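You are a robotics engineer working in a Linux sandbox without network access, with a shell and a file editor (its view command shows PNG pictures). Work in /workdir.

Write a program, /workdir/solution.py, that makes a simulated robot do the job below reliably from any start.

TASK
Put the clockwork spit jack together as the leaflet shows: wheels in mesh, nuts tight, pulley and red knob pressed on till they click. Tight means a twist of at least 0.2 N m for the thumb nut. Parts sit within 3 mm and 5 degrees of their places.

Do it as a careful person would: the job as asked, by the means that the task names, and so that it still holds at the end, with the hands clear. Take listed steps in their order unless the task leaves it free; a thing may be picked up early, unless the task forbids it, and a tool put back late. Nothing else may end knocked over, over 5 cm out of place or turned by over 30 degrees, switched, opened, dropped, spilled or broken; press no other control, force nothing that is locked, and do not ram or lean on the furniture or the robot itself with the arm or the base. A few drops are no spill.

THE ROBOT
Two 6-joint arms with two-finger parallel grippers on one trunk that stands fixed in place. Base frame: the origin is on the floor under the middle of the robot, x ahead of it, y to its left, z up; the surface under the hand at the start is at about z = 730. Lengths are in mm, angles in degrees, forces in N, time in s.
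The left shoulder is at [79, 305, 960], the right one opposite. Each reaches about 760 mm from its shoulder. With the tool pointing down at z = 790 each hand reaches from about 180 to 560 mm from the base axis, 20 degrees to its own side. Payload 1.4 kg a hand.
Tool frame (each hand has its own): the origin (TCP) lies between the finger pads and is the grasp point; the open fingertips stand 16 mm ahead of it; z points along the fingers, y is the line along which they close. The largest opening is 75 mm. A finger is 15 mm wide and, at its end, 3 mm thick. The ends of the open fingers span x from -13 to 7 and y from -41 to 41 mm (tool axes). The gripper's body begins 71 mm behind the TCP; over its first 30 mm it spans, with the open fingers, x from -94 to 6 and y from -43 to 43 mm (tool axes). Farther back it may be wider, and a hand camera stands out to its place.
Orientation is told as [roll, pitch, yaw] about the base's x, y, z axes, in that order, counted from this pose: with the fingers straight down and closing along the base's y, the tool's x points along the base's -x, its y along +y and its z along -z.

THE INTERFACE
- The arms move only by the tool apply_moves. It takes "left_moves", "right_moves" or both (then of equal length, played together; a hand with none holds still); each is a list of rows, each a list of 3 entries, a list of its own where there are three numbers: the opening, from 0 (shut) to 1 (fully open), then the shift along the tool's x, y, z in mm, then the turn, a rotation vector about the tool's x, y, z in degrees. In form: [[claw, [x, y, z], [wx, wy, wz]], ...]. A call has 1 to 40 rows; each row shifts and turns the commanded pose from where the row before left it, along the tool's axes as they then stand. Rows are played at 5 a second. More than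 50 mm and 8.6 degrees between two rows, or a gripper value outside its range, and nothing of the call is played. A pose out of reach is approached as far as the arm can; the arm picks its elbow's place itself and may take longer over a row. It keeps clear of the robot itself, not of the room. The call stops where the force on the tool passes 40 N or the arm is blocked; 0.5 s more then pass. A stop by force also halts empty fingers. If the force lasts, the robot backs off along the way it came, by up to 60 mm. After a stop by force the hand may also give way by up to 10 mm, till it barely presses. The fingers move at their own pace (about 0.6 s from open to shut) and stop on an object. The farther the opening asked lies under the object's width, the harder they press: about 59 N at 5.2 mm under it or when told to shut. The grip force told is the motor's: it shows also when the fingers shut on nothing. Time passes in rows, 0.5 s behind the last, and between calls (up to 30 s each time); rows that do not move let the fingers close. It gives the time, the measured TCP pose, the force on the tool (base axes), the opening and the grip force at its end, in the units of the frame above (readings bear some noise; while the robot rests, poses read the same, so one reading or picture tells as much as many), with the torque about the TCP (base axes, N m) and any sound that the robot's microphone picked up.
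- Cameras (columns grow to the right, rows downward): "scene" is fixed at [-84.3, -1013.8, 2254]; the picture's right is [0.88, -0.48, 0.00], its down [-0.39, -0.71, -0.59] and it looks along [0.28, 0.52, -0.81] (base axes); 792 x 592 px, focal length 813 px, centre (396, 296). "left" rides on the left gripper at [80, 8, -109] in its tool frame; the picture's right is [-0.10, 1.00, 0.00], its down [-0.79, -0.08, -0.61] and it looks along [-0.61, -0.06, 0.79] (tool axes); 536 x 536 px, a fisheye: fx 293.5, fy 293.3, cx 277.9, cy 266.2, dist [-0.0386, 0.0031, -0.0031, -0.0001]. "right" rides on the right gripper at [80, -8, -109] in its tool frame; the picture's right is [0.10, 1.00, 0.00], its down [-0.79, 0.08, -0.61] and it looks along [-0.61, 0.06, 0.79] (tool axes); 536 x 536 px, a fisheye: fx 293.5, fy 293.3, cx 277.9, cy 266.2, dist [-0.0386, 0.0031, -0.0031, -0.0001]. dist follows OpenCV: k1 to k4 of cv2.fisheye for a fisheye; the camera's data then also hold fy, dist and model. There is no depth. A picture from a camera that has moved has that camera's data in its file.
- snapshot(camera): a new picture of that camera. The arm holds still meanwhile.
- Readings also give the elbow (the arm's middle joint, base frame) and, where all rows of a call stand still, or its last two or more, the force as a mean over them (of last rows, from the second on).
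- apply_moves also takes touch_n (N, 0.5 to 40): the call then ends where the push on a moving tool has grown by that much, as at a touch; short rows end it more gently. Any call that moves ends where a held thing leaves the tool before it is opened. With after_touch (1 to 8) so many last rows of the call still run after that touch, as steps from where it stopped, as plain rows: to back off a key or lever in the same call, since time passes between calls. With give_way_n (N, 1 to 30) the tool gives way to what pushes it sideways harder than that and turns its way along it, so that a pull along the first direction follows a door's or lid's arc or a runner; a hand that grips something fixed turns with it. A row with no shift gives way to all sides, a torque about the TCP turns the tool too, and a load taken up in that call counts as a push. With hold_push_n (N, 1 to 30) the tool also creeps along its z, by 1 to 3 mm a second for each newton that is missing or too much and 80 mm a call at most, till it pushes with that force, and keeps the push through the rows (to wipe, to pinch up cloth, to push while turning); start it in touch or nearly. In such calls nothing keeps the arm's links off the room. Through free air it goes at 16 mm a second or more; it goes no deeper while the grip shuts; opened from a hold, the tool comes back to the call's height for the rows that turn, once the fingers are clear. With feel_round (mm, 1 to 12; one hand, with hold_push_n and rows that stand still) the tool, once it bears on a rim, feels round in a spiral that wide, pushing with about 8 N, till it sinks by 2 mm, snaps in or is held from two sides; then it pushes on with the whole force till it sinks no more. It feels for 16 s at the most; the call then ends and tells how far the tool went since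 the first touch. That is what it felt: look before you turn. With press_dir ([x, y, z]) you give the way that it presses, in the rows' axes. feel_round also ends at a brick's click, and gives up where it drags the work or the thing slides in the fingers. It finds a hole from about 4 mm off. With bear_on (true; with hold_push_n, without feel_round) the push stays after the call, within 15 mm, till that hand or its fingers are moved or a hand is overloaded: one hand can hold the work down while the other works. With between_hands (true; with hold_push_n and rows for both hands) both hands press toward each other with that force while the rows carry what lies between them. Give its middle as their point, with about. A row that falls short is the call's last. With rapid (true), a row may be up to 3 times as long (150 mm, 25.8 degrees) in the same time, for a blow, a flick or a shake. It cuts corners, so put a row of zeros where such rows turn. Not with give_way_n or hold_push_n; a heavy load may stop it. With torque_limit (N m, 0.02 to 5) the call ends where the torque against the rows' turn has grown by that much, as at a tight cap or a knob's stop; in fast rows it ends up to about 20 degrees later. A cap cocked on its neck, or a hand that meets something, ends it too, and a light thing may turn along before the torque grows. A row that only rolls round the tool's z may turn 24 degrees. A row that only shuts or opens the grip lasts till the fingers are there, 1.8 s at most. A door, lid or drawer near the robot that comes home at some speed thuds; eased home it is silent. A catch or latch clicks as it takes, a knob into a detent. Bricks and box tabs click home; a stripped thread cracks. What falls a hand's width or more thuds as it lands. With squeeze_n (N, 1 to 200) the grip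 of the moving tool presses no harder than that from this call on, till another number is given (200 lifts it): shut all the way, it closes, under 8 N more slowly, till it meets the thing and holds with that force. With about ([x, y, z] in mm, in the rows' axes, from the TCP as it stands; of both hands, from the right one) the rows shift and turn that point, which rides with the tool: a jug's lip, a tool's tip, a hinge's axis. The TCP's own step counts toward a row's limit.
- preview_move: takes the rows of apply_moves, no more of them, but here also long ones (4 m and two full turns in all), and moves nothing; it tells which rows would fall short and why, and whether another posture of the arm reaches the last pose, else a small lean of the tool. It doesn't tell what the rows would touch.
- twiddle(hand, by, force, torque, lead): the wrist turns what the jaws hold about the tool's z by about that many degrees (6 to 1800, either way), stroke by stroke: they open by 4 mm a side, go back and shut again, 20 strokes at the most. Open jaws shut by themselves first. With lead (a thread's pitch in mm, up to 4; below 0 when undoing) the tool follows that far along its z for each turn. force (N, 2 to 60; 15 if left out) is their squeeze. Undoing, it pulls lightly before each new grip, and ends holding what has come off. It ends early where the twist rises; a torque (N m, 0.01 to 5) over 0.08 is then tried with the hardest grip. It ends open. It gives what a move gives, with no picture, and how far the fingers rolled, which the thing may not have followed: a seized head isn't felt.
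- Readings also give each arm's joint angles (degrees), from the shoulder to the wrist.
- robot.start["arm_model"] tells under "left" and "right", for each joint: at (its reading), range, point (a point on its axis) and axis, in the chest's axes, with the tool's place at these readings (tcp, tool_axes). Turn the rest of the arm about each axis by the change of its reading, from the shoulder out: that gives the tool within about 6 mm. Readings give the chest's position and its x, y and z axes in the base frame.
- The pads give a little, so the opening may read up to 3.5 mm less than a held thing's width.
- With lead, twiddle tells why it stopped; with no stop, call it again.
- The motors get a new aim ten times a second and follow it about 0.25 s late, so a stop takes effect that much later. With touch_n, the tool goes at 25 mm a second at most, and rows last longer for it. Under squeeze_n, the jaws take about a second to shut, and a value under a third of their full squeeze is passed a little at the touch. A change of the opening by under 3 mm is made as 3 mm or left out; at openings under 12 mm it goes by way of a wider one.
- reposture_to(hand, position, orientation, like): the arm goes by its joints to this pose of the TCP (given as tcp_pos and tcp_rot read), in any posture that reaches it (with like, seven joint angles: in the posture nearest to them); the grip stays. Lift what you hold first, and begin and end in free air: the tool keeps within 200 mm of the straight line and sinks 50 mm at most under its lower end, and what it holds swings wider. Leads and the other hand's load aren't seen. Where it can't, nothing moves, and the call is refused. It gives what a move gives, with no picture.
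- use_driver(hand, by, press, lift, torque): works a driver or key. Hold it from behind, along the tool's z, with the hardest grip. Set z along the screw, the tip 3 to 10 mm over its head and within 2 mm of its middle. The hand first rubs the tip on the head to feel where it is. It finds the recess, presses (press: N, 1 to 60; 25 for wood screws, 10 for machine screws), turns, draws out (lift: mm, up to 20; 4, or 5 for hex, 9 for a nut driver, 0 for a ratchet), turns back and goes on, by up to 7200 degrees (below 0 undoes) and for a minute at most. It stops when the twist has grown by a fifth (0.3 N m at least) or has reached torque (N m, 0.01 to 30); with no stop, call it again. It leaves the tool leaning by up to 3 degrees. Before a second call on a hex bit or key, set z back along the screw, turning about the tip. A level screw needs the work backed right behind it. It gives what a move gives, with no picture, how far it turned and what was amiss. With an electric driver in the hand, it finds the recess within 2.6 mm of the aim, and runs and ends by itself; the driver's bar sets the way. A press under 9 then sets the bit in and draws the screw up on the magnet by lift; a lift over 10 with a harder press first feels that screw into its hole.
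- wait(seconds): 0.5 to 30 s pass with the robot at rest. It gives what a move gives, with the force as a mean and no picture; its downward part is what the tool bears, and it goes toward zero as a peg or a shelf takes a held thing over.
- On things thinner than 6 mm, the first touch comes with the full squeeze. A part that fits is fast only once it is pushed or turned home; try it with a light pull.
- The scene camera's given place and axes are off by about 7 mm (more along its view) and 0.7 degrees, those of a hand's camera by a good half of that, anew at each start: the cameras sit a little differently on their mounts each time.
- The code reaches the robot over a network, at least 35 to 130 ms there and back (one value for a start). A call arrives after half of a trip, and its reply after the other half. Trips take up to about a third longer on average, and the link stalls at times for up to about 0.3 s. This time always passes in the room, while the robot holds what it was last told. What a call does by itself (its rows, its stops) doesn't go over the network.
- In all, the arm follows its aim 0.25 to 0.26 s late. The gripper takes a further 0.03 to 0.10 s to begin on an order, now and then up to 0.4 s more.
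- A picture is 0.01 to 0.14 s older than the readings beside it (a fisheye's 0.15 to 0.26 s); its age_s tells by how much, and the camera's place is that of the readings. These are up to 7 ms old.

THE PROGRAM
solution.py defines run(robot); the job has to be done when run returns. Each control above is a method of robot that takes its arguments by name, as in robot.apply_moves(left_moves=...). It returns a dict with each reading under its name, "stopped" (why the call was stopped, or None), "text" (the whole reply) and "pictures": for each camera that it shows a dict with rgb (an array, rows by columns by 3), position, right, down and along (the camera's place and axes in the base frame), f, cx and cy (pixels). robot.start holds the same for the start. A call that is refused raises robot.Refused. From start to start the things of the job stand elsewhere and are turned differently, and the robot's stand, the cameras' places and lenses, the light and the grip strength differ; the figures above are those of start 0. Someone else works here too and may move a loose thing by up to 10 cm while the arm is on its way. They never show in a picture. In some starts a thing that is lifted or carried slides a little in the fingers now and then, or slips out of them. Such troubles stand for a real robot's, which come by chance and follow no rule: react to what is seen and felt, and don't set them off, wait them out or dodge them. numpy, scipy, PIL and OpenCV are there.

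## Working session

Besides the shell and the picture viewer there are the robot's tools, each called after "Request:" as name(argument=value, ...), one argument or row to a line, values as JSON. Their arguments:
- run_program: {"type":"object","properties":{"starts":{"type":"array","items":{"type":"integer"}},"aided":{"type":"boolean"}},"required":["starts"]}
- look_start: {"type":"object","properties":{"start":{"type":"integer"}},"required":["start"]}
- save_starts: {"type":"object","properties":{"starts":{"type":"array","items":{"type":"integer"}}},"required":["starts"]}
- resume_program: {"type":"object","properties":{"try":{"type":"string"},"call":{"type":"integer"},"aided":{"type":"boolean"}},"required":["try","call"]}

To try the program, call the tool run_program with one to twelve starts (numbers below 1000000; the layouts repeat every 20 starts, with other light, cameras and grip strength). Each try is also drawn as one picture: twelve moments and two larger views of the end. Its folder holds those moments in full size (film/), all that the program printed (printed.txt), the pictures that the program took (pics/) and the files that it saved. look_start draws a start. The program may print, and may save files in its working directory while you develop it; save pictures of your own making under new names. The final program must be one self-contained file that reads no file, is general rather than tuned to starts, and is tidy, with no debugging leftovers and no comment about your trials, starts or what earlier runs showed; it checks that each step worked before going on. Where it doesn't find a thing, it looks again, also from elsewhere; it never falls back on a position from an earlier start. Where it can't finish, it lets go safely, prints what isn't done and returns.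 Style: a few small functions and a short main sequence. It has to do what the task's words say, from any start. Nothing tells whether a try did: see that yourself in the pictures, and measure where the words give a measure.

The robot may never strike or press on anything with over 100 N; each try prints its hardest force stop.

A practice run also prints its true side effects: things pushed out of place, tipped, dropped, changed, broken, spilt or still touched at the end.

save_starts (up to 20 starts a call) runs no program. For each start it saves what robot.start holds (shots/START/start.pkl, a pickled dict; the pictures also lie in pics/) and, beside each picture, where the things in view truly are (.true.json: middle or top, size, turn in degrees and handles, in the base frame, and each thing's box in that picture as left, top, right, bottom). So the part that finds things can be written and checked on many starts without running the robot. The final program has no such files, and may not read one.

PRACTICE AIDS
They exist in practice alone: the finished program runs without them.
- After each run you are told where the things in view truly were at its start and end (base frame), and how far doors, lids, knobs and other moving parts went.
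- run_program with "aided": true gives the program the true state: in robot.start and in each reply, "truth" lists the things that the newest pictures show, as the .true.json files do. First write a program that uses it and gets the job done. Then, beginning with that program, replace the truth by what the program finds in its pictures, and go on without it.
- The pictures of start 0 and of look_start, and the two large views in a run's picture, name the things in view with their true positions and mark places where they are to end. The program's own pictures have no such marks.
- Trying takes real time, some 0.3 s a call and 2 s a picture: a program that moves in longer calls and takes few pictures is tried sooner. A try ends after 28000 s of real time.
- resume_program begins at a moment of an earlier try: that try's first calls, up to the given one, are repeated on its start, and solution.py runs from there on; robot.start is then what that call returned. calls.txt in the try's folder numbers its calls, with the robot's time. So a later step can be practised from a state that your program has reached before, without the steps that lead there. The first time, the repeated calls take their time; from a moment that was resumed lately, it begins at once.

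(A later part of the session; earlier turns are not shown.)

```bash
cd /workdir && wc -l src/* && cat src/05_head.py src/10_geometry.py src/20_shapes.py
```

```text
    12 src/05_head.py
    99 src/10_geometry.py
   122 src/20_shapes.py
    68 src/25_models.py
    77 src/27_kinds.py
   108 src/30_views.py
   212 src/40_arm.py
    27 src/50_fit.py
    98 src/55_calib.py
   159 src/57_find.py
   196 src/60_bench.py
   230 src/62_look.py
   106 src/65_plan.py
   138 src/70_handle.py
   218 src/75_seat.py
    82 src/80_main.py
    14 src/90_run.py
  1966 total
from collections import namedtuple
from contextlib import suppress
from functools import cache, cached_property, lru_cache
from itertools import product

import cv2
import numpy as np
from numpy.lib.stride_tricks import sliding_window_view
from scipy.spatial.transform import Rotation

LENS_CIRCLE = 300
BRASS, STEEL, BLACK, BLUE, COPPER, BRONZE, BEECH, RED, MAT, WOOD, FINGER, PEG = range(12)
# ---------------------------------------------------------------- geometry

UP = np.array([0.0, 0.0, 1.0])


def unit(v):
    return v / np.maximum(np.linalg.norm(v, axis=-1, keepdims=True), 1e-12)


def turn(axis, degrees=1.0):
    """Rotation matrix for the rotation vector axis * degrees."""
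    return cv2.Rodrigues(np.radians(np.asarray(axis, float) * degrees))[0]


def turn_of(R):
    """Rotation vector of a matrix, in degrees."""
    return Rotation.from_matrix(R[:3, :3]).as_rotvec(degrees=True)


def pose(p=(0, 0, 0), R=None):
    T = np.eye(4)
    T[:3, 3] = p
    if R is not None:
        T[:3, :3] = R
    return T


def inverse(T):
    return pose(-T[:3, :3].T @ T[:3, 3], T[:3, :3].T)


def carry(T, points):
    return np.asarray(points, float) @ T[:3, :3].T + T[:3, 3]


def nudged(T, step, about=None):
    """T shifted by step[:3] (mm) and turned by step[3:] (degrees) about a point, all in outer axes."""
    about = T[:3, 3] if about is None else about
    R = turn(step[3:])
    return pose(about + step[:3] + R @ (T[:3, 3] - about), R @ T[:3, :3])


def gap(A, B):
    """The step that takes pose B to pose A."""
    return np.r_[A[:3, 3] - B[:3, 3], turn_of(A[:3, :3] @ B[:3, :3].T)]


def swing(a, b):
    """The least rotation that takes direction a to direction b."""
    axis = np.cross(a, b)
    angle = np.degrees(np.arctan2(np.linalg.norm(axis), a @ b))
    return turn(unit(axis if np.linalg.norm(axis) > 1e-9 else np.cross(a, [0.6, 0.8, 0.0])), angle)


def angle_between(a, b):
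    return np.degrees(np.arccos(np.clip(unit(a) @ unit(b), -1, 1)))


def heading(v):
    return np.degrees(np.arctan2(v[1], v[0]))


def wrap(angle, period=360.0):
    return (angle + period / 2) % period - period / 2


def spin(axis, degrees, vectors):
    """Each vector turned about one unit axis by its own angle."""
    angle, vectors = np.radians(degrees)[..., None], np.asarray(vectors, float)
    along = (vectors @ axis)[..., None] * axis
    return along + (vectors - along) * np.cos(angle) + np.cross(axis, vectors) * np.sin(angle)


def spun(axis, a, b):
    """The angles about a unit axis that take the vectors a toward the vectors b."""
    return np.degrees(np.arctan2(np.cross(a, b) @ axis, (a * b).sum(-1) - (a @ axis) * (b @ axis)))


def raised(T, height):
    return pose([0, 0, height]) @ T


def level(T, height):
    return pose([*T[:2, 3], height], turn(UP, heading(T[:3, 0])))


def upright(T, within):
    return angle_between(T[:3, 2], UP) < within


def lever(offset):
    """Takes a step about one point to the same step about a point that lies off it by offset."""
    A = np.eye(6)
    A[:3, 3:] = np.radians(np.cross(np.eye(3), offset)).T
    return A


def carry_all(poses, points):
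    return points @ poses[:, :3, :3].transpose(0, 2, 1) + poses[:, None, :3, 3]
# ---------------------------------------------------------------- shapes of things

Piece = namedtuple("Piece", "edges sharp solids patches")    # an edge: its ends and the normals of both its faces


class Shape:
    """A rigid thing: edges that a camera may see, convex solids that hide what lies behind them, and a skin."""

    def __init__(self, *pieces):
        self.edges, self.sharp = np.concatenate([p.edges for p in pieces]), np.concatenate([p.sharp for p in pieces])
        self.patches, solids = [q for p in pieces for q in p.patches], [s for p in pieces for s in p.solids]
        self.planes = np.concatenate([planes for planes, _ in solids])
        self.first = np.cumsum([0] + [len(planes) for planes, _ in solids[:-1]])
        self.stuff = np.array([stuff for _, stuff in solids])
        self.corners = self.edges[:, 0]
        self.middle = (self.corners.min(0) + self.corners.max(0)) / 2
        self.radius = np.linalg.norm(self.corners - self.middle, axis=1).max()

    def placed(self, T):
        """The thing as a piece of a larger one."""
        edges = self.edges @ T[:3, :3].T + np.outer([1, 1, 0, 0], T[:3, 3])
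        solids = zip(np.split(self.planes * [1, 1, 1, -1] @ inverse(T) * [1, 1, 1, -1], self.first[1:]), self.stuff)
        return Piece(edges, self.sharp, list(solids), carry(T, self.patches))

    def distance(self, points):
        """About how far points in the thing's own axes lie outside it."""
        heights = self.planes[:, :3].astype(np.float32) @ points.T.astype(np.float32) - self.planes[:, 3:].astype(np.float32)
        return np.maximum.reduceat(heights, self.first).min(0)

    @cache
    def skin(self, spacing):
        """Points all over the surface, about so far apart."""
        def between(a, b):
            return np.linspace(a, b, int(np.linalg.norm(b - a, axis=-1).max() / spacing) + 2)

        points = np.concatenate([self.corners, *[between(*between(*patch).transpose(1, 0, 2)).reshape(-1, 3) for patch in self.patches]])
        return points[np.unique(np.round(points / spacing) @ [1, 2e3, 4e6], return_index=True)[1]].astype(np.float32)

    def outline(self, T, eye, spacing):
        """Points and directions along the edges that face the eye, about one to each spacing."""
        a, b, n1, n2 = self.edges.transpose(1, 0, 2)
        look = carry(inverse(T), eye) - a
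        one, two = (look * n1).sum(1) > 0, (look * n2).sum(1) > 0
        shown = (one != two) | (self.sharp & one)
        a, step = a[shown], (b - a)[shown]
        ends = np.cumsum(np.linalg.norm(np.cross(step, unit(look[shown])), axis=1))
        at = np.arange(spacing / 2, ends[-1], spacing)
        i = np.searchsorted(ends, at)
        share = 1 - (ends[i] - at) / np.diff(np.r_[0, ends])[i]
        return carry(T, a[i] + step[i] * share[:, None]), unit(step[i]) @ T[:3, :3].T

    def cast(self, T, eye, rays):
        """How far each ray from the eye goes till it meets the thing (inf if never), and the stuff it meets."""
        eye, rays = carry(inverse(T), eye), rays @ T[:3, :3]
        depth, stuff = np.full(len(rays), np.inf), np.full(len(rays), -1)
        near = np.linalg.norm(np.cross(rays, self.middle - eye), axis=1) < self.radius
        if near.any():
            rate = (self.planes[:, :3] @ rays[near].T).astype(np.float32) + np.float32(1e-9)
            reach = (self.planes[:, 3] - self.planes[:, :3] @ eye).astype(np.float32)[:, None] / rate
            enter = np.maximum.reduceat(np.where(rate < 0, reach, 0), self.first)
            leave = np.minimum.reduceat(np.where(rate > 0, reach, np.inf), self.first)
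            enter[enter >= leave] = np.inf
            depth[near] = enter.min(0)
            stuff[near] = np.where(np.isfinite(depth[near]), self.stuff[enter.argmin(0)], -1)
        return depth, stuff


def stack(rings, stuff, solid=True):
    """A piece whose skin runs through rings of points, from below to above, each counter-clockwise."""
    rings = np.asarray(rings, float)
    beside = np.roll(rings, -1, 1)
    sides = unit(np.cross(beside[1:] - rings[:-1], rings[1:] - beside[:-1]))
    lids = [unit(np.cross(r, np.roll(r, -1, 0)).sum(0)) for r in rings]
    faces = np.concatenate([[np.tile(-lids[0], (rings.shape[1], 1))], sides, [np.tile(lids[-1], (rings.shape[1], 1))]])
    edges = np.concatenate([np.stack([rings, beside, faces[:-1], faces[1:]], 2).reshape(-1, 4, 3),
                            np.stack([rings[:-1], rings[1:], np.roll(sides, 1, 1), sides], 2).reshape(-1, 4, 3)])
    solids = []
    for k in range(len(sides) if solid else 0):
        if (rings[k + 1].mean(0) - rings[k].mean(0)) @ lids[k] > 0.05:
            normals = np.vstack([sides[k], -lids[k], lids[k + 1]])
            solids.append((np.c_[normals, (rings[k:k + 2].reshape(-1, 3) @ normals.T).max(0)], stuff))
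    closed = np.concatenate([0 * rings[:1] + rings[0].mean(0), rings, 0 * rings[:1] + rings[-1].mean(0)])
    pairs = np.stack([closed, np.roll(closed, -1, 1)], 2)
    return Piece(edges, (edges[:, 2] * edges[:, 3]).sum(1) < 0.6, solids, np.stack([pairs[:-1], pairs[1:]], 2).reshape(-1, 2, 2, 3))


def lathe(profile, stuff, at=(0, 0), T=np.eye(4), sides=20, solid=True):
    """A round piece about an upright axis; the profile lists radius, height, radius, height and so on."""
    angles = (np.arange(sides) + 0.5) * 2 * np.pi / sides
    ring = np.c_[np.cos(angles), np.sin(angles), 0 * angles] / np.cos(np.pi / sides) ** 0.7
    return stack([carry(T, ring * r + [*at, z]) for r, z in np.reshape(profile, (-1, 2))], stuff, solid)


def slab(polygon, low, high, stuff, T=np.eye(4)):
    return stack([carry(T, [[x, y, z] for x, y in polygon]) for z in (low, high)], stuff)


def block(x0, x1, y0, y1, low, high, stuff, T=np.eye(4)):
    return slab([(x0, y0), (x1, y0), (x1, y1), (x0, y1)], low, high, stuff, T)


def hole(radius, z, at=(0, 0), facing=1, sides=20):
    """The rim of a bore in a face that looks up (facing 1) or down (-1)."""
    edges = lathe([radius, z, radius, z + 1], 0, at, sides=sides).edges[:sides]
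    edges[:, 2:] = facing * UP
    return Piece(edges, np.ones(sides, bool), [], [])


def rounded(piece):
    """A piece whose creases don't show."""
    return piece._replace(sharp=piece.sharp & False)


def unseen(piece):
    """A piece that takes up room, but whose edges are too ragged to look for."""
    return rounded(piece)._replace(edges=piece.edges * [[1], [1], [0], [0]])


def ring(major, minor, T, stuff):
    """A ring about T's z axis."""
    section = [[major + minor * np.cos(a), 0, -minor * np.sin(a)] for a in np.arange(8) * np.pi / 4]
    return rounded(stack([carry(T @ pose(R=turn(UP, angle)), section) for angle in range(0, 361, 24)], stuff))
```

```bash
cd /workdir && cat src/27_kinds.py src/40_arm.py
```

```text
# ---------------------------------------------------------------- the parts, and how they can be held

Grasp = namedtuple("Grasp", "T width flaw")    # the tool's pose in the part's axes, the width held, and what speaks against it
Hold = namedtuple("Hold", "low high width floor azimuths at flaw", defaults=(0, [0], (0, 0), 0))    # an upright band that the pads may take
PAD_POINTS = np.array([[2.0, 0, 13.5], [2, 0, 11], [0, 0, 7], [-1, 0, 2]])
FINGERS_DOWN = np.diag([-1.0, 1.0, -1.0])
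ROUND = range(0, 360, 10)


def leaning(azimuth, pitch):
    """The tool's axes with the fingers pointing so far off straight down, toward the azimuth."""
    return turn(UP, azimuth) @ turn([0, 1, 0], -pitch) @ FINGERS_DOWN


class Kind:
    """A sort of part. Spins are the turns about its axis that change nothing, and flip is such a turn end for end."""

    def __init__(self, name, shape, weight, holds, spins=ROUND, flip=None, lean=0):
        self.name, self.shape, self.weight, self.holds, self.flip = name, shape, weight, holds, flip
        self.lean = lean    # degrees off upright from which it still drops on its foot
        self.spins = np.array([pose(R=turn(UP, angle)) for angle in spins])
        self.twins = self.spins if flip is None else np.concatenate([self.spins, flip @ self.spins])

    def nearest(self, T, like):
        """T at the spin and flip that come nearest to another pose."""
        T = T if self.flip is None or T[:3, 2] @ like[:3, 2] > 0 else T @ self.flip
        M = inverse(T) @ like
        angle, period = np.degrees(np.arctan2(M[1, 0] - M[0, 1], M[0, 0] + M[1, 1])), 360 / len(self.spins)
        return T @ pose(R=turn(UP, angle if len(self.spins) == len(ROUND) else round(angle / period) * period))

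    def apart(self, A, B):
        """How far two poses lie apart, in millimetres and degrees."""
        A = self.nearest(A, B)
        return np.linalg.norm(carry(A, self.shape.middle) - carry(B, self.shape.middle)), np.linalg.norm(gap(A, B)[3:])

    @cached_property
    def grasps(self):
        found, tip = [], fingers(0).corners[fingers(0).corners[:, 2] > 0]
        skin = self.shape.skin(2.5 if self.weight < 3 else 5.0)
        for (rank, hold), pitch, pad in product(enumerate(self.holds), range(-140, 141, 10) if self.weight < 3 else range(-20, 61, 10), PAD_POINTS):
            R, middle = leaning(0, pitch), (hold.low + hold.high) / 2
            clear = max(middle, hold.floor + 2 - ((tip - pad) @ R[2]).min())    # a height at which the fingertips keep off the floor
            for height in {clear, middle} if abs(pitch) > 40 and clear > middle + 2 else {clear}:
                line = pad + np.outer(np.arange(hold.low, hold.high, 0.5) - height, R[2])
                contact = 0.5 * (fingers(0).distance(line + [0, 1, 0]) < 0).sum()
                for azimuth in hold.azimuths if contact >= 4 else []:
                    T = pose([*hold.at, height], leaning(azimuth, pitch)) @ pose(-pad)
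                    points = carry(inverse(T), skin)
                    if fingers(round(hold.width) + 5).distance(points).min() > 1 and WRIST.distance(points).min() > 5:
                        found.append(Grasp(T, hold.width, hold.flaw + 0.3 * rank + 6 / contact + pad[2] / 20 + 1.5 * (pad[2] > 12)))
        return found


OVER = turn([1, 0, 0], 180)
frame = Kind("frame", FRAME, 12.3, [Hold(28, 58, 6, 22, ROUND[::2], PINS[0])], [0])
barrel = Kind("spring barrel", BARREL, 2.0, [Hold(34, 55, 16, 26)], lean=15)
large_wheel = Kind("large wheel", LARGE_WHEEL, 1.0, [Hold(37, 55, 15.6, 33), Hold(55, 69, 9.8, 55)])
small_wheel = Kind("small wheel", SMALL_WHEEL, 0.7, [Hold(38, 55, 15.6, 39), Hold(8, 24, 12.6)])
fly = Kind("fly", FLY, 0.5, [Hold(43, 55, 12.4, 43.5, (0, 180)), Hold(43, 55, 42.4, 0, (90, 270)), Hold(8, 30, 12.4, 0, ROUND[::2])], (0, 180))
pillar = Kind("pillar", PILLAR, 0.5, [Hold(28, 56, 15.6), Hold(49, 56, 15.8), Hold(22, 34, 15.2)], flip=pose([0, 0, 56], OVER))
bridge = Kind("bridge", BRIDGE, 3.0, [Hold(0, 4.9, 37.3, -12, (0, 180), (-22, 0.2)), Hold(4.9, 26.2, 9.6, 5, (80, 90, 100, 260, 270, 280), BELL_POST, 3)], [0])
nut = Kind("thumb nut", NUT, 0.4, [Hold(4, 15, 25.2, 1)], lean=15)
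ratchet = Kind("ratchet", RATCHET, 0.3, [Hold(0, 9, 31.6, 0, (0, 30, 60))], range(0, 360, 90), lean=30)
pawl = Kind("pawl", PAWL, 0.1, [Hold(0, 9, 12, 0, (0, 180, 20, 200, -20, 160, 40, 220)), Hold(0, 9, 28.3, 0, (90, 270), (8.1, 0), 2)], [0], lean=15)
key = Kind("key", KEY, 0.3, [Hold(25, 38, 4.6, 25, (0, 180)), Hold(0, 20, 12.4, 0, (0, 90, 180, 270)), Hold(26, 36, 44.8, 0, (90, 270))], (0, 180))
pulley = Kind("pulley", PULLEY, 0.1, [Hold(0, 13, 30.2)], lean=30)
bell = Kind("bell", BELL, 0.8, [Hold(19.6, 30.4, 15.8, 19.5), Hold(0, 8, 49)], lean=30)
knob = Kind("red knob", KNOB, 0.05, [Hold(0, 12, 13.2)], lean=15)

# A part's place in the frame's axes. Lead is how far it goes down from its peg's tip, sink how much of that it goes unforced,
# and catch how far off the tip it still slips over it.
Seat = namedtuple("Seat", "kind at height lead sink catch yaws", defaults=[7, 1.7, (0,)])
SEATS = [Seat(barrel, ARBOR, PLATE, 81.5), Seat(large_wheel, PINS[0], PLATE, 46), Seat(small_wheel, PINS[1], PLATE, 46),
         Seat(fly, PINS[2], PLATE, 46, yaws=range(0, 180, 15)), *[Seat(pillar, at, PLATE, 72.2) for at in STUDS],
         Seat(bridge, (0, 0), DECK - 4.9, 25), *[Seat(nut, at, DECK, 11.3, 5) for at in STUDS],
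         Seat(ratchet, ARBOR, DECK, 21, catch=1.0), Seat(pawl, PAWL_PIN, DECK, 13, yaws=(-25,)), Seat(key, ARBOR, DECK + 9, 12, catch=0.8),
         Seat(pulley, PINS[0], DECK + 1.5, 8.5, 6.5), Seat(bell, BELL_POST, DECK + 4, 19), Seat(knob, BELL_POST, DECK + 34, 5.8, 4.5)]
# ---------------------------------------------------------------- the arms

JOINTS = [0, 1, 3, 4, 5, 6]
FRICTION = np.array([0.35, 0.95, 0.45, 0.45, 0.4, 0.45])    # degrees that a joint trails its command
PLAY = np.array([0.2, 0.05, 0.0, 0.0, 0.06, 0.03])          # degrees that a link trails its motor
SAG = np.array([0.0, 0.055, 0.06, 0.35, 0.45, 0.0])         # degrees that a joint gives to each N m
STIFFNESS = np.radians([80, 80, 80, 10, 10, 10])            # N m for each degree that a joint is off its command
STRETCH = 16    # degrees that the elbow stays bent
TRUNK = nudged(np.eye(4), np.array([0, 0, 0, 0, -0.66, 0]), 960 * UP)    # the trunk leans back a little, which no reading tells


class Stuck(Exception):
    """A step that cannot be done as things stand."""


class Arm:
    """One arm, steered by true poses: fault holds its joint offsets and its camera's place on the mount."""

    def __init__(self, robot, side):
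        self.robot, self.side = robot, side
        model, chest = robot.start["arm_model"][side], robot.start["chest position"]
        self.zero, self.limits = np.array(model["at"])[JOINTS], np.array(model["range"])[JOINTS]
        self.pivots, self.axes = carry(TRUNK, np.add(model["point"], chest))[JOINTS], unit(model["axis"] @ TRUNK[:3, :3].T)[JOINTS]
        self.tip = TRUNK @ pose(np.add(model["tcp"], chest), Rotation.from_matrix(np.transpose(model["tool_axes"])).as_matrix())
        self.base = self.pivots[0]
        self.fault, self.slack, self.q, self.claw = np.zeros(12), np.zeros(6), self.zero, 1.0
        self.thing, self.held, self.push = None, None, 0.0    # what the hand holds, its pose in the tool's axes, and a push on it
        self.clicked, self.wish, self.shunned = False, None, []    # wish is the tool's pose that a step is after; those that failed are shunned
        self.note(robot.start)
        self.slack, self.lead, self.bias, self.aim = np.zeros(6), np.zeros(6), np.zeros(6), self.q
        self.picture = robot.start["pictures"][side]
        self.lens = inverse(self.chain(self.q)[0]) @ TRUNK @ View(self.picture).told

    @property
    def joints(self):
        return self.q + self.slack

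    @property
    def part(self):
        """The pose of what the hand holds."""
        return self.tool() @ self.held

    @property
    def load(self):
        return self.thing and (self.thing.shape, self.held)

    def chain(self, q):
        """The tool's pose at these joint angles, with each joint's axis and a point on it."""
        R, shift, axes, pivots = np.eye(3), np.zeros(3), np.zeros((6, 3)), np.zeros((6, 3))
        for i, angle in enumerate(np.radians(q - self.zero)):
            axes[i], pivots[i] = R @ self.axes[i], R @ self.pivots[i] + shift
            R = R @ cv2.Rodrigues(self.axes[i] * angle)[0]
            shift = pivots[i] - R @ self.pivots[i]
        return pose(shift, R) @ self.tip, axes, pivots

    def rates(self, q, point=None):
        """The tool's pose, and how a point riding with it shifts and turns for a degree of each joint."""
        T, axes, pivots = self.chain(q)
        return T, np.vstack([np.radians(np.cross(axes, (T[:3, 3] if point is None else point) - pivots)).T, axes.T])

    def bend(self, q, fault):
        """How much farther the joints truly stand than they read."""
        T, axes, pivots = self.chain(q)
        middles = np.vstack([pivots[:1], (pivots[1:-1] + pivots[2:]) / 2, [carry(T, [-40, 0, -90])]])
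        weights = np.triu(np.tile([0, 1.4, 1.0, 0.45, 0.4, 0.7], (6, 1))) * 9.81e-3
        arms = weights @ middles - weights.sum(1)[:, None] * pivots
        return fault[:6] + SAG * (axes[:, 1] * arms[:, 0] - axes[:, 0] * arms[:, 1])

    def tool(self, q=None, fault=None):
        q = self.joints if q is None else q
        return self.chain(q + self.bend(q, self.fault if fault is None else fault))[0]

    def mount(self, fault=None):
        return nudged(self.lens, (self.fault if fault is None else fault)[6:])

    def joints_for(self, poses):
        """The joint angles at which the chain ends in each of the poses."""
        (e1, n, _, _, e5, e6), (p1, p2, p3, p4, p5, p6) = self.axes, self.pivots
        wrist, M = p6 + e6 * ((p5 - p6) @ e6), poses @ inverse(self.tip)
        goal = M[:, :3, :3] @ wrist + M[:, :3, 3]
        yaw = spun(e1, wrist - p1, goal - p1)
        goal, ahead, aside = (spin(e1, -yaw, v) for v in (goal - p1, M[:, :3, :3] @ e6, M[:, :3, :3] @ e5))
        pitch = spun(n, e5, np.cross(n, ahead) * np.sign(np.cross(n, e6) @ e5))
        lean = spun(e5, e6, spin(n, -pitch, ahead))
        roll = spun(e6, e5, spin(e5, -lean, spin(n, -pitch, aside)))
        upper, fore, span = (v - (v @ n)[..., None] * n for v in (p3 - p2, p4 - p3, goal + p1 - p2 - spin(n, pitch, wrist - p4)))
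        cosine = ((span ** 2).sum(1) - upper @ upper - fore @ fore) / (2 * np.linalg.norm(upper) * np.linalg.norm(fore))
        elbow = np.degrees(np.arccos(np.clip(cosine, -1, 1))) * np.sign(spun(n, upper, fore)) - spun(n, upper, fore)
        shoulder = spun(n, upper + spin(n, elbow, fore), span)
        return wrap(self.zero + np.c_[yaw, shoulder, elbow, pitch - shoulder - elbow, lean, roll])

    def ease(self, poses):
        """By how many degrees the joints keep off their limits at each of these true poses."""
        q = self.joints_for(poses) - self.fault[:6] - SAG * [0, 5, 3, 1, 0, 0]
        return np.minimum(q - self.limits[:, 0] - [0, 0, STRETCH, 0, 0, 0], self.limits[:, 1] - q).min(1)

    def solve(self, T):
        """The readings at which the tool truly stands at T."""
        if self.ease(T[None])[0] < 0:
            raise Stuck("a pose is out of reach")
        q = self.joints_for(T[None])[0]
        here, J = self.rates(q)
        q = q + np.linalg.solve(J.T @ J + 0.01 * np.eye(6), J.T @ gap(T, here))
        return q - self.bend(q, self.fault)

    def note(self, reply):
        """Takes in the readings of a reply."""
        self.clicked |= "snap" in reply["text"] or "click" in reply["text"]
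        read = TRUNK @ pose(reply[self.side + "_tcp_pos"],
                            Rotation.from_euler("xyz", reply[self.side + "_tcp_rot"], degrees=True).as_matrix() @ FINGERS_DOWN)
        rough = np.array(reply[self.side + "_joint angles"])[JOINTS]
        here, J = self.rates(rough)
        self.shift_to(rough + np.linalg.solve(J.T @ J + np.eye(6), J.T @ gap(read, here)))
        self.width = reply[self.side + "_gripper_width"]
        self.force, self.torque = (np.array(reply[self.side + name]) for name in ("_wrist_force", "_torque"))

    def shift_to(self, q):
        self.slack = np.clip(self.slack - (q - self.q), -PLAY, PLAY)
        self.q = q

    def anchor(self):
        """Gives the command anew as a whole pose, since rows are steps from the last one and any stop of either arm shifts that."""
        T = inverse(TRUNK) @ self.chain(self.aim)[0]
        orientation = Rotation.from_matrix(T[:3, :3] @ FINGERS_DOWN).as_euler("xyz", degrees=True)
        with suppress(self.robot.Refused):
            self.note(self.robot.reposture_to(hand=self.side, position=T[:3, 3].tolist(), orientation=orientation.tolist(),
                                              like=np.insert(self.q, 2, 0).tolist()))

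    def play(self, aims, claw=None, **options):
        """Commands these joint angles one after the other; gives why the arm stopped, if it did."""
        self.claw = self.claw if claw is None else claw
        rows, last = [], self.chain(self.aim)[0]
        for T in (self.chain(q)[0] for q in aims):
            step = gap(T, last)
            count = int(max(np.linalg.norm(step[:3]) / 48, np.linalg.norm(step[3:]) / 8.2)) + 1
            for _ in range(count):
                rows.append([self.claw, *((step.reshape(2, 3) / count) @ last[:3, :3]).tolist()])
                last = nudged(last, step / count)
        self.aim = aims[-1]
        for first in range(0, len(rows), 40):
            reply = self.robot.apply_moves(**{self.side + "_moves": rows[first:first + 40]}, **options)
            self.note(reply)
            if reply["stopped"] or "out of reach" in reply["text"]:
                self.aim, self.lead = self.q + self.effort(self.q) * (self.width > 1.2), np.zeros(6)
                self.anchor()
                break
        if self.thing and self.width < 1.2:
            raise Stuck(f"the {self.thing.kind.name} has slipped out of the fingers")
        return reply["stopped"]

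    def effort(self, q):
        """How far the command has to lie beyond the joints for the hand to bear its load and push it down."""
        if not self.thing:
            return 0
        T, axes, pivots = self.chain(q)
        middle, foot = carry(T @ self.held, [self.thing.shape.middle, np.zeros(3)])
        return np.cross(axes, self.thing.kind.weight * (middle - pivots) - self.push * (foot - pivots))[:, 2] / 1000 / STIFFNESS

    def follow(self, path, claw=None, free=False, **options):
        """Leads the links along a path of joint angles, each command ahead by the joint's friction; in free air it learns from the miss."""
        here, lead, aims = self.joints, self.lead, []
        for q in path:
            way = np.clip((q - here) / 0.08, -1, 1)
            lead = lead * (1 - np.abs(way)) + way * (FRICTION + PLAY)
            aims.append(q + lead + self.bias + self.effort(q))
            here = q
        self.lead, stopped = lead, self.play(aims, claw, **options)
        if free and not stopped and np.linalg.norm(gap(self.tool(), self.tool(here))[:3]) < 15:
            self.bias = np.clip(self.bias + 0.4 * (here - self.joints), -1.5, 1.5)
        return stopped

    def line(self, T, step=30.0, start=None, about=np.zeros(3)):
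        """Joint angles along the way to T on which a point of the tool goes straight."""
        here, T = (X @ pose(about) for X in (self.tool() if start is None else start, T))
        way = gap(T, here)
        count = int(max(np.linalg.norm(way[:3]), 5 * np.linalg.norm(way[3:])) / step) + 1
        return [self.solve(nudged(here, way * k / count) @ pose(-about)) for k in range(1, count + 1)]

    def move(self, T, step=30.0, claw=None, **options):
        return self.follow(self.line(T, step), claw, **options)

    def settle(self, T, within=0.5, about=np.zeros(3), tries=4):
        """Repeats the command till a point of the tool rests near its place; gives what is still missing."""
        for k in range(tries + 1):
            miss = carry(T, about) - carry(self.tool(), about)
            if k == tries or np.linalg.norm(miss * [1, 1, 0.5]) < within:
                return miss
            self.follow([self.solve(T)] * 2, free=True)

    def relax(self):
        """Stops pushing on whatever the hand touches."""
        self.push, self.lead = 0.0, np.zeros(6)
        self.follow([self.joints])

    def grip(self, opening, **options):
        """Sets the fingers' opening (mm) with the arm at rest."""
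        self.play([self.aim], float(np.clip(opening / 75, 0, 1)), **options)

    def look(self):
        return self.own(View(self.robot.snapshot(camera=self.side)["pictures"][self.side]), self.joints, self.width)

    def imagine(self, T):
        """The view from a pose of the tool, to tell what it would show."""
        view = self.own(View(self.picture), self.joints, 75)
        view.T = T @ self.mount()
        return view

    def own(self, view, q, width):
        """Places a view that this arm took at the given readings."""
        view.arm, view.q, view.width, view.T = self, q, width, self.tool(q) @ self.mount()
        view.masks = [(shape, inverse(self.mount())) for shape in (PALM, fingers(round(width), 0.7))]
        return view
```

```bash
cd /workdir && cat src/60_bench.py src/65_plan.py
```

```text
# ---------------------------------------------------------------- what stands where, and ways round it

STRIDE = np.array([0.22, 0.22, 0.2, 0.16, 0.14, 0.13])    # rows for each degree of a joint
SAFE_HEIGHT = 822    # over any loose part
GAPS = np.array([14, 10, 7])    # by how much the fingers may open wider than a part


class Thing:
    def __init__(self, shape, T, kind=None):
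        self.shape, self.T, self.kind, self.seat, self.sure = shape, T, kind, None, False
        self.origin = None    # where it lay before it was first taken up

    @property
    def middle(self):
        return carry(self.T, self.shape.middle)

    @property
    def body(self):
        return self.shape, self.T


class Relief:
    """The height of whatever stands on each square millimetre of the table, also as if all things were fatter."""
    FAT, LOW, SIZE = np.array([0, 1, 2, 3, 5, 8, 12, 20], np.float32), np.array([150, -800]), np.array([750, 1600])

    def __init__(self, things):
        top = np.full(self.SIZE, TABLE_TOP, np.float32)
        for thing in things:
            points = carry(thing.T, thing.shape.skin(1.0 if thing.shape.radius < 200 else 2.0))
            np.maximum.at(top.reshape(-1), self.cells(points), points[:, 2])
        top, self.tops = cv2.morphologyEx(top, cv2.MORPH_CLOSE, np.ones((5, 5))), []
        for grown in range(int(self.FAT[-1]) + 1):
            self.tops += [top.reshape(-1)] * (grown in self.FAT)
            top = cv2.dilate(top, cv2.getStructuringElement(cv2.MORPH_RECT if grown % 5 in (1, 3) else cv2.MORPH_CROSS, (3, 3)))

    def cells(self, points):
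        i, j = (np.clip(points[..., k] - (self.LOW[k] - 0.5), 0, self.SIZE[k] - 1).astype(np.int32) for k in (0, 1))
        return i * self.SIZE[1] + j

    def room(self, poses, points):
        """How far the points keep off everything, at each of the poses."""
        rooms = []
        for part in np.array_split(poses.astype(np.float32), len(poses) // 200 + 1):
            placed = carry_all(part, points.astype(np.float32))
            cells = self.cells(placed)
            rooms.append(np.max([np.minimum((placed[..., 2] - top[cells]).min(1), fat) for top, fat in zip(self.tops, self.FAT)], 0))
        return np.concatenate(rooms)

    def hand_room(self, poses, opening, load=None):
        """The same for a hand with its load, which is a shape and its pose in the tool's axes."""
        tips, rest = hand_points(round(opening))
        if load:
            tips = np.vstack([tips, carry(load[1], load[0].skin(4.0))])
        return np.minimum(self.room(poses, tips), self.room(poses, rest) - 5)

    def opening_at(self, tool, width):
        """How wide to open the fingers round a part so as to leave them most room."""
        return max(np.minimum(width + GAPS, 75), key=lambda opening: self.hand_room(tool[None], opening)[0] + opening / 8)

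    def rise(self, shape, T):
        """How far a thing at this pose has to go up to hang clear of everything."""
        points = carry(T, shape.skin(2.0))
        return max(20, (self.tops[2][self.cells(points)] - points[:, 2]).max() + 8)


@cache
def hand_points(opening):
    """Close-set points on the fingers' ends, and wide-set ones on the rest of the hand."""
    backs = [np.linspace([-26, side * (opening / 2 + 4), -12.6], [-92, side * (opening / 2 + 12), -62], 10) for side in (1, -1)]
    fine, coarse = fingers(opening).skin(3.5), np.vstack([fingers(opening).skin(9.0), WRIST.skin(16.0), *backs])
    return fine[fine[:, 2] > -14], coarse[(coarse[:, 2] < -14) & (coarse[:, 2] > -200)]


def eased(arm, T):
    """T, or where the arm can't reach it the nearest pose drawn in and leaning outward."""
    outward = unit((T[:3, 3] - arm.base) * [1, 1, 0])
    tries = np.array([nudged(T, np.r_[-k * outward, np.cross(outward, UP) * k / 2]) for k in range(0, 80, 4)])
    return tries[np.argmax(arm.ease(tries) > 1)]


class Bench:
    """The robot's picture of the table."""

    def __init__(self, robot):
        self.arms = [Arm(robot, "left"), Arm(robot, "right")]
        self.mat, self.frame = Thing(MAT_SHAPE, pose([490, 0, MAT_TOP])), Thing(FRAME, None, frame)
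        self.things, self.lost, self.known = [Thing(UNSEEN, pose())], {}, (None, None)

    @property
    def seated(self):
        return [thing for thing in self.things if thing.seat]

    @property
    def loose(self):
        return [thing for thing in self.things if not thing.seat and thing is not self.frame]

    @property
    def missing(self):
        """The kinds of which not all parts have been found."""
        needed, found = [seat.kind for seat in SEATS], [thing.kind for thing in self.things]
        return [kind for kind in dict.fromkeys(needed) if found.count(kind) < needed.count(kind)]

    def bodies_near(self, point, without=None, reach=110):
        return [t.body for t in self.things if t is not without and np.linalg.norm(t.middle - point) < reach + t.shape.radius]

    def floors(self, point):
        """The heights of what a part may rest on there."""
        outside = (np.abs(carry(inverse(self.mat.T), point)[:2]) - MAT_SHAPE.corners.max(0)[:2]).max()
        return [MAT_TOP] * int(outside < 20) + [TABLE_TOP] * int(outside > -30)

    def jack(self, without=None):
        """The frame and what sits on it, as one shape."""
        return Shape(*[thing.shape.placed(inverse(self.frame.T) @ thing.T) for thing in [self.frame, *self.seated] if thing is not without])

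    def move_jack(self, T):
        shift = T @ inverse(self.frame.T)
        for thing in [self.frame, *self.seated]:
            thing.T = shift @ thing.T

    def relief(self, without=None):
        things = [self.mat, Thing(LEAFLET, self.mat.T), Thing(PLATFORM, pose())] + [t for t in self.things if t is not without]
        mark = b"".join(t.T.tobytes() for t in things)
        if self.known[0] != mark:
            self.known = mark, Relief(things)
        return self.known[1]

    def route(self, arm, goal, opening):
        """A free path of joint angles to the goal: straight if it is near, else over the top."""
        relief, ends = self.relief(), np.array([arm.tool(), goal])
        outline = np.vstack([fingers(75).corners, *([carry(arm.held, arm.thing.shape.corners)] if arm.thing else [])])
        safe, tight = SAFE_HEIGHT * (np.linalg.norm(gap(*ends)[:2]) > 50), relief.hand_room(ends, opening, arm.load) - 1.0
        perch, best = pose(arm.base + [330, 0, 40], leaning(0, 25)), (-np.inf, None)
        stride = STRIDE * (1 + (arm.thing.kind.weight / 12 if arm.thing else 0))
        for between, height in product(([], [perch]), (safe, 840, 870, 900, 930, 970)):
            try:
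                over = [eased(arm, raised(T, max(0, height - carry(T, outline)[:, 2].min()))) for T in ends]
                stops = [arm.joints, *arm.line(over[0], start=ends[0])][:1 if over[0][2, 3] < ends[0, 2, 3] + 1 else None]
                stops += [arm.solve(T) for T in between + over[1:]] + (arm.line(goal, start=over[1]) if over[1][2, 3] > goal[2, 3] + 1 else [])
            except Stuck:
                continue
            path = [q for a, b in zip(stops, stops[1:]) for q in np.linspace(a, b, int(np.abs(b - a) @ stride) + 2)[1:]]
            poses = np.array([arm.tool(q) for a, b in zip(stops[:1] + path, path) for q in ((2 * a + b) / 3, (a + 2 * b) / 3, b)])
            aside = np.linalg.norm((poses[:, None] - ends)[:, :, :2] * [40, 40, 40, 1], axis=(2, 3))
            room = relief.hand_room(poses, opening, arm.load)
            spare = (room - np.minimum((tight + 0.3 * aside).min(1), 14)).min()    # only near its ends may the way be as tight as they are
            if spare >= 0:
                return path
            if room.min() >= min(*tight, 2):
                best = max(best, (spare, path), key=lambda pair: pair[0])
        say('route', tight, round(best[0], 1))
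        if best[1] is None:
            raise Stuck("there is no free way for the hand")
        return best[1]

    def travel(self, arm, goal, opening=None):
        arm.bias = 0.3 * arm.bias
        arm.anchor()
        for rise in 0, 30, 60:
            if rise:
                say('TROUBLE travel', gap(arm.tool(), goal))
                arm.relax()
                arm.move(eased(arm, raised(arm.tool(), rise)), 10)
            path = self.route(arm, goal, max(arm.width, opening or 0))
            arm.follow(path + path[-1:] * 3, None if opening is None else opening / 75, free=True)
            if np.linalg.norm(gap(arm.tool(), goal) * [1, 1, 1, 3, 3, 3]) < 25:
                return
        raise Stuck("the arm doesn't get to its place")

    def park(self, arm):
        """Takes a hand out of the other's way, if it isn't there."""
        side = np.sign(arm.base[1])
        goal = pose([300, side * 470, 930], leaning(side * 20, 10))
        if np.linalg.norm(gap(arm.tool(), goal)) > 30:
            self.travel(arm, goal)

    def go(self, arm, goal, opening=None):
        """Takes a hand to the goal through free air."""
        self.park(self.arms[arm is self.arms[0]])
        self.travel(arm, goal, opening)

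    def look_at(self, arm, target, offset, roll=0):
        """A list with a picture of the target, taken as near as can be to the place that lies off it by offset; empty if there is none."""
        inward, poses, costs = unit((arm.base - target) * [1, 1, 0]), [], []
        for pull, rise, twist, aside in product(range(0, 161, 40), (0, 40, 80), range(-120, 121, 30), (5, 20, 35)):
            eye = target + offset + pull * inward + rise * UP
            R = leaning(heading(-inward) + twist, 0)
            R = swing(R @ turn([0, 1, 0], aside - 36)[:, 2], unit(target - eye)) @ R
            poses.append(pose(eye - R @ arm.lens[:3, 3], R))
            costs.append(pull + 1.5 * rise + abs(aside - 20) + abs(twist - roll) / 3)
        poses, ease = np.array(poses), arm.ease(np.array(poses))
        order = [k for k in np.argsort(costs + 400 / np.maximum(ease, 1)) if ease[k] > 6][:60]
        for T in poses[order][self.relief().hand_room(poses[order], 75) > 11][:5] if order else []:
            with suppress(Stuck):
                self.go(arm, T, opening=75)
                return [arm.look()]
        return []
# ---------------------------------------------------------------- choosing grasps

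Stop = namedtuple("Stop", "poses extra rise final")    # poses to put a part in next, and what each costs from there on
TO_WRIST = unit(np.array([-44.0, 0, -215]))    # a push along this line doesn't bend the wrist
REGRASP = 4.0    # what one more move costs
SITE = np.array([310, 0])    # where both hands work with ease
LEDGES = [(ARBOR[0] - 20, 0, PLATE + 23.5), (15, 0, DECK), (-88, 13, DECK)]    # on the barrel and on the bridge


def hardship(arm, relief, grasps, poses, rise, pushed=False, least=-1.0):
    """How awkward each of the grasps is with the part at each of the poses."""
    tools = poses[None] @ np.array([grasp.T for grasp in grasps])[:, None]
    cost = np.full(tools.shape[:2], np.inf)
    for width in {grasp.width for grasp in grasps}:
        ok = np.array([grasp.width == width for grasp in grasps])[:, None] & (tools[..., 2, 2] < -0.3) & (np.abs(tools[..., 2, 1]) < 0.55)
        ok[ok] = carry_all(tools[ok], WRIST.corners[::2])[..., 2].min(1) > TABLE_TOP + 6
        ease = np.minimum(arm.ease(tools[ok]), arm.ease(pose([0, 0, rise]) @ tools[ok]) + 2)
        ok[ok] = ease > 4
        ease, tool = ease[ease > 4], tools[ok]
        room = relief.hand_room(tool, width + GAPS[0])
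        room[room < 1] = np.maximum(room[room < 1], np.minimum(relief.hand_room(tool[room < 1], width + GAPS[-1]), 2) / 2 - 0.5)
        aslant = (25 if pushed else 1) * (1 - (tool[:, 2, :3] @ TO_WRIST) ** 2)
        cost[ok] = np.where(room >= least, (12 / ease) ** 2 + 2 / np.maximum(room, 1) + 3 * np.maximum(1 - room, 0) + aslant + 8 * tool[:, 2, 1] ** 2, np.inf)
    return cost + sum(REGRASP * (np.linalg.norm((tools - T) * [1, 1, 1, 0.02], axis=(2, 3)) < 0.7) for T in arm.shunned)


def taking(bench, relief, kind, poses):
    """For each arm and grasp: what it costs to take a part at the best of some poses that are all the same, and that pose."""
    cost = np.concatenate([hardship(arm, relief, kind.grasps, poses, 25) for arm in bench.arms])
    return cost.min(1) + np.tile([grasp.flaw for grasp in kind.grasps], 2), poses[cost.argmin(1)]


def leaving(bench, relief, kind, stop):
    """For each arm and grasp, what it costs to put a part at a stop."""
    return np.concatenate([hardship(arm, relief, kind.grasps, stop.poses, stop.rise, stop.final) + stop.extra for arm in bench.arms]).min(1)


def resting(shape, spot, R):
    """The pose in which a thing with these axes touches down with its middle over the spot."""
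    middle = R @ shape.middle
    return pose([spot[0] - middle[0], spot[1] - middle[1], spot[2] - (shape.corners @ R[2]).min()], R)


def rests(thing, spots, lying, risk=0.0):
    """Stops on the spots: upright or nearly; if lying, also as the part lies now, and a disc on its edge."""
    kind, yaws = thing.kind, [turn(UP, yaw) for yaw in range(0, 360, 30)]
    axes = yaws[:max(1, 12 // len(kind.spins))]
    if lying:
        axes = axes + [yaw @ thing.T[:3, :3] for yaw in yaws if not upright(thing.T, 40)]
        axes = axes + [yaw @ ON_EDGE for yaw in yaws if kind.lean and thing.T[2, 2] < -0.5]
    for spot, R in product(spots, axes):
        tilts = [tilt for tilt in (0, -15, 15, -30, 30) if abs(tilt) <= kind.lean]
        spins = [spin for spin in kind.spins[:, :3, :3] if R[2, 2] > 0.7 or abs((R @ spin)[2, 1]) < 0.3 or len(kind.spins) < 5]
        poses = [resting(kind.shape, spot, R @ spin @ turn([0, 1, 0], tilt)) for tilt in tilts for spin in spins]
        yield Stop(np.array(poses), np.repeat(risk + (spot[2] < MAT_TOP - 1) + np.abs(tilts) / 10, len(spins)), 25, False)


def free_spots(bench, without, half=55):
    """Level places with room round them, handy for either arm: on the mat, where parts show best, and on the table."""
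    top = bench.relief(without).tops[0].reshape(Relief.SIZE)[::3, ::3]
    places = np.dstack([np.stack(np.indices(top.shape), -1) * 3.0 + Relief.LOW, top])
    on_table = (np.abs(carry(inverse(bench.mat.T), places)[..., :2]) < TABLE_HALF - half - 20).all(-1)
    window = cv2.getStructuringElement(cv2.MORPH_ELLIPSE, (2 * (half // 3) + 1,) * 2)
    free = on_table & (cv2.dilate(top, window) - cv2.erode(top, window) < 1) & (np.linalg.norm(places[..., :2] - SITE, axis=2) > 230)
    floors = [places[free & (np.abs(top - height) < 1)] for height in (MAT_TOP, TABLE_TOP)]
    return [floor[np.linalg.norm((floor[:, :2] - [330, y]) * [1, 0.6], axis=1).argmin()] for floor in floors if len(floor) for y in (280, -280)]


def ledges(bench, thing):
    """Free places on the jack, where a slim part can be stood up with the hand far aslant."""
    relief, foot = bench.relief(thing), thing.shape.corners[thing.shape.corners[:, 2] < 16]
    spots = carry(bench.frame.T, LEDGES)
    return [spot for spot in spots if relief.room(pose(spot + UP)[None], foot)[0] > 0 > relief.room(pose(spot - UP)[None], np.zeros((1, 3)))[0]]


def plan(bench, thing, goal):
    """The arm and grasp that begin the easiest way to bring a part to the goal, and the stops on such ways."""
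    kind, stops = thing.kind, [goal]
    first, starts = taking(bench, bench.relief(), kind, thing.T @ kind.twins)
    relief = bench.relief(without=thing)
    onward = leaving(bench, relief, kind, goal)
    if (first + onward).min() > 2.2 * REGRASP and kind is not frame:
        stages = [*rests(thing, free_spots(bench, thing), True), *rests(thing, ledges(bench, thing), False, REGRASP)]
        puts, takes = [leaving(bench, relief, kind, stop) for stop in stages], [taking(bench, relief, kind, stop.poses[stop.extra == stop.extra.min()])[0] for stop in stages]
        for _ in range(3):
            further = [REGRASP + (take + onward).min() for take in takes]
            onward = np.min([onward] + [put + cost for put, cost in zip(puts, further)], 0)
        stops += [stop._replace(extra=stop.extra + cost) for stop, cost in zip(stages, further)]
    best = np.argmin(first + onward)
    say('plan', kind.name, round(angle_between(thing.T[:3, 2], UP)), 'cost', first[best].round(1), onward[best].round(1), len(stops))
    if not np.isfinite(first[best] + onward[best]):
        raise Stuck(f"no grasp brings the {kind.name} to its place")
    thing.T = starts[best]
    return bench.arms[best // len(kind.grasps)], kind.grasps[best % len(kind.grasps)], stops


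def next_stop(bench, arm, stops):
    """The best of the stops for a part as it lies in the hand, and its pose there."""
    grasp, relief = Grasp(inverse(arm.held), round(arm.width + 1), 0), bench.relief()
    costs = [hardship(arm, relief, [grasp], stop.poses, stop.rise, stop.final, -3)[0] + stop.extra for stop in stops]
    stop, cost = min(zip(stops, costs), key=lambda pair: pair[1].min())
    say('next', stop.final, cost.min().round(1), round(angle_between(stop.poses[cost.argmin()][:3, 2], UP)))
    if not np.isfinite(cost.min()):
        raise Stuck(f"the {arm.thing.kind.name} can't be put down as it is held")
    arm.wish = stop.poses[cost.argmin()] @ grasp.T
    return stop, stop.poses[cost.argmin()]
```

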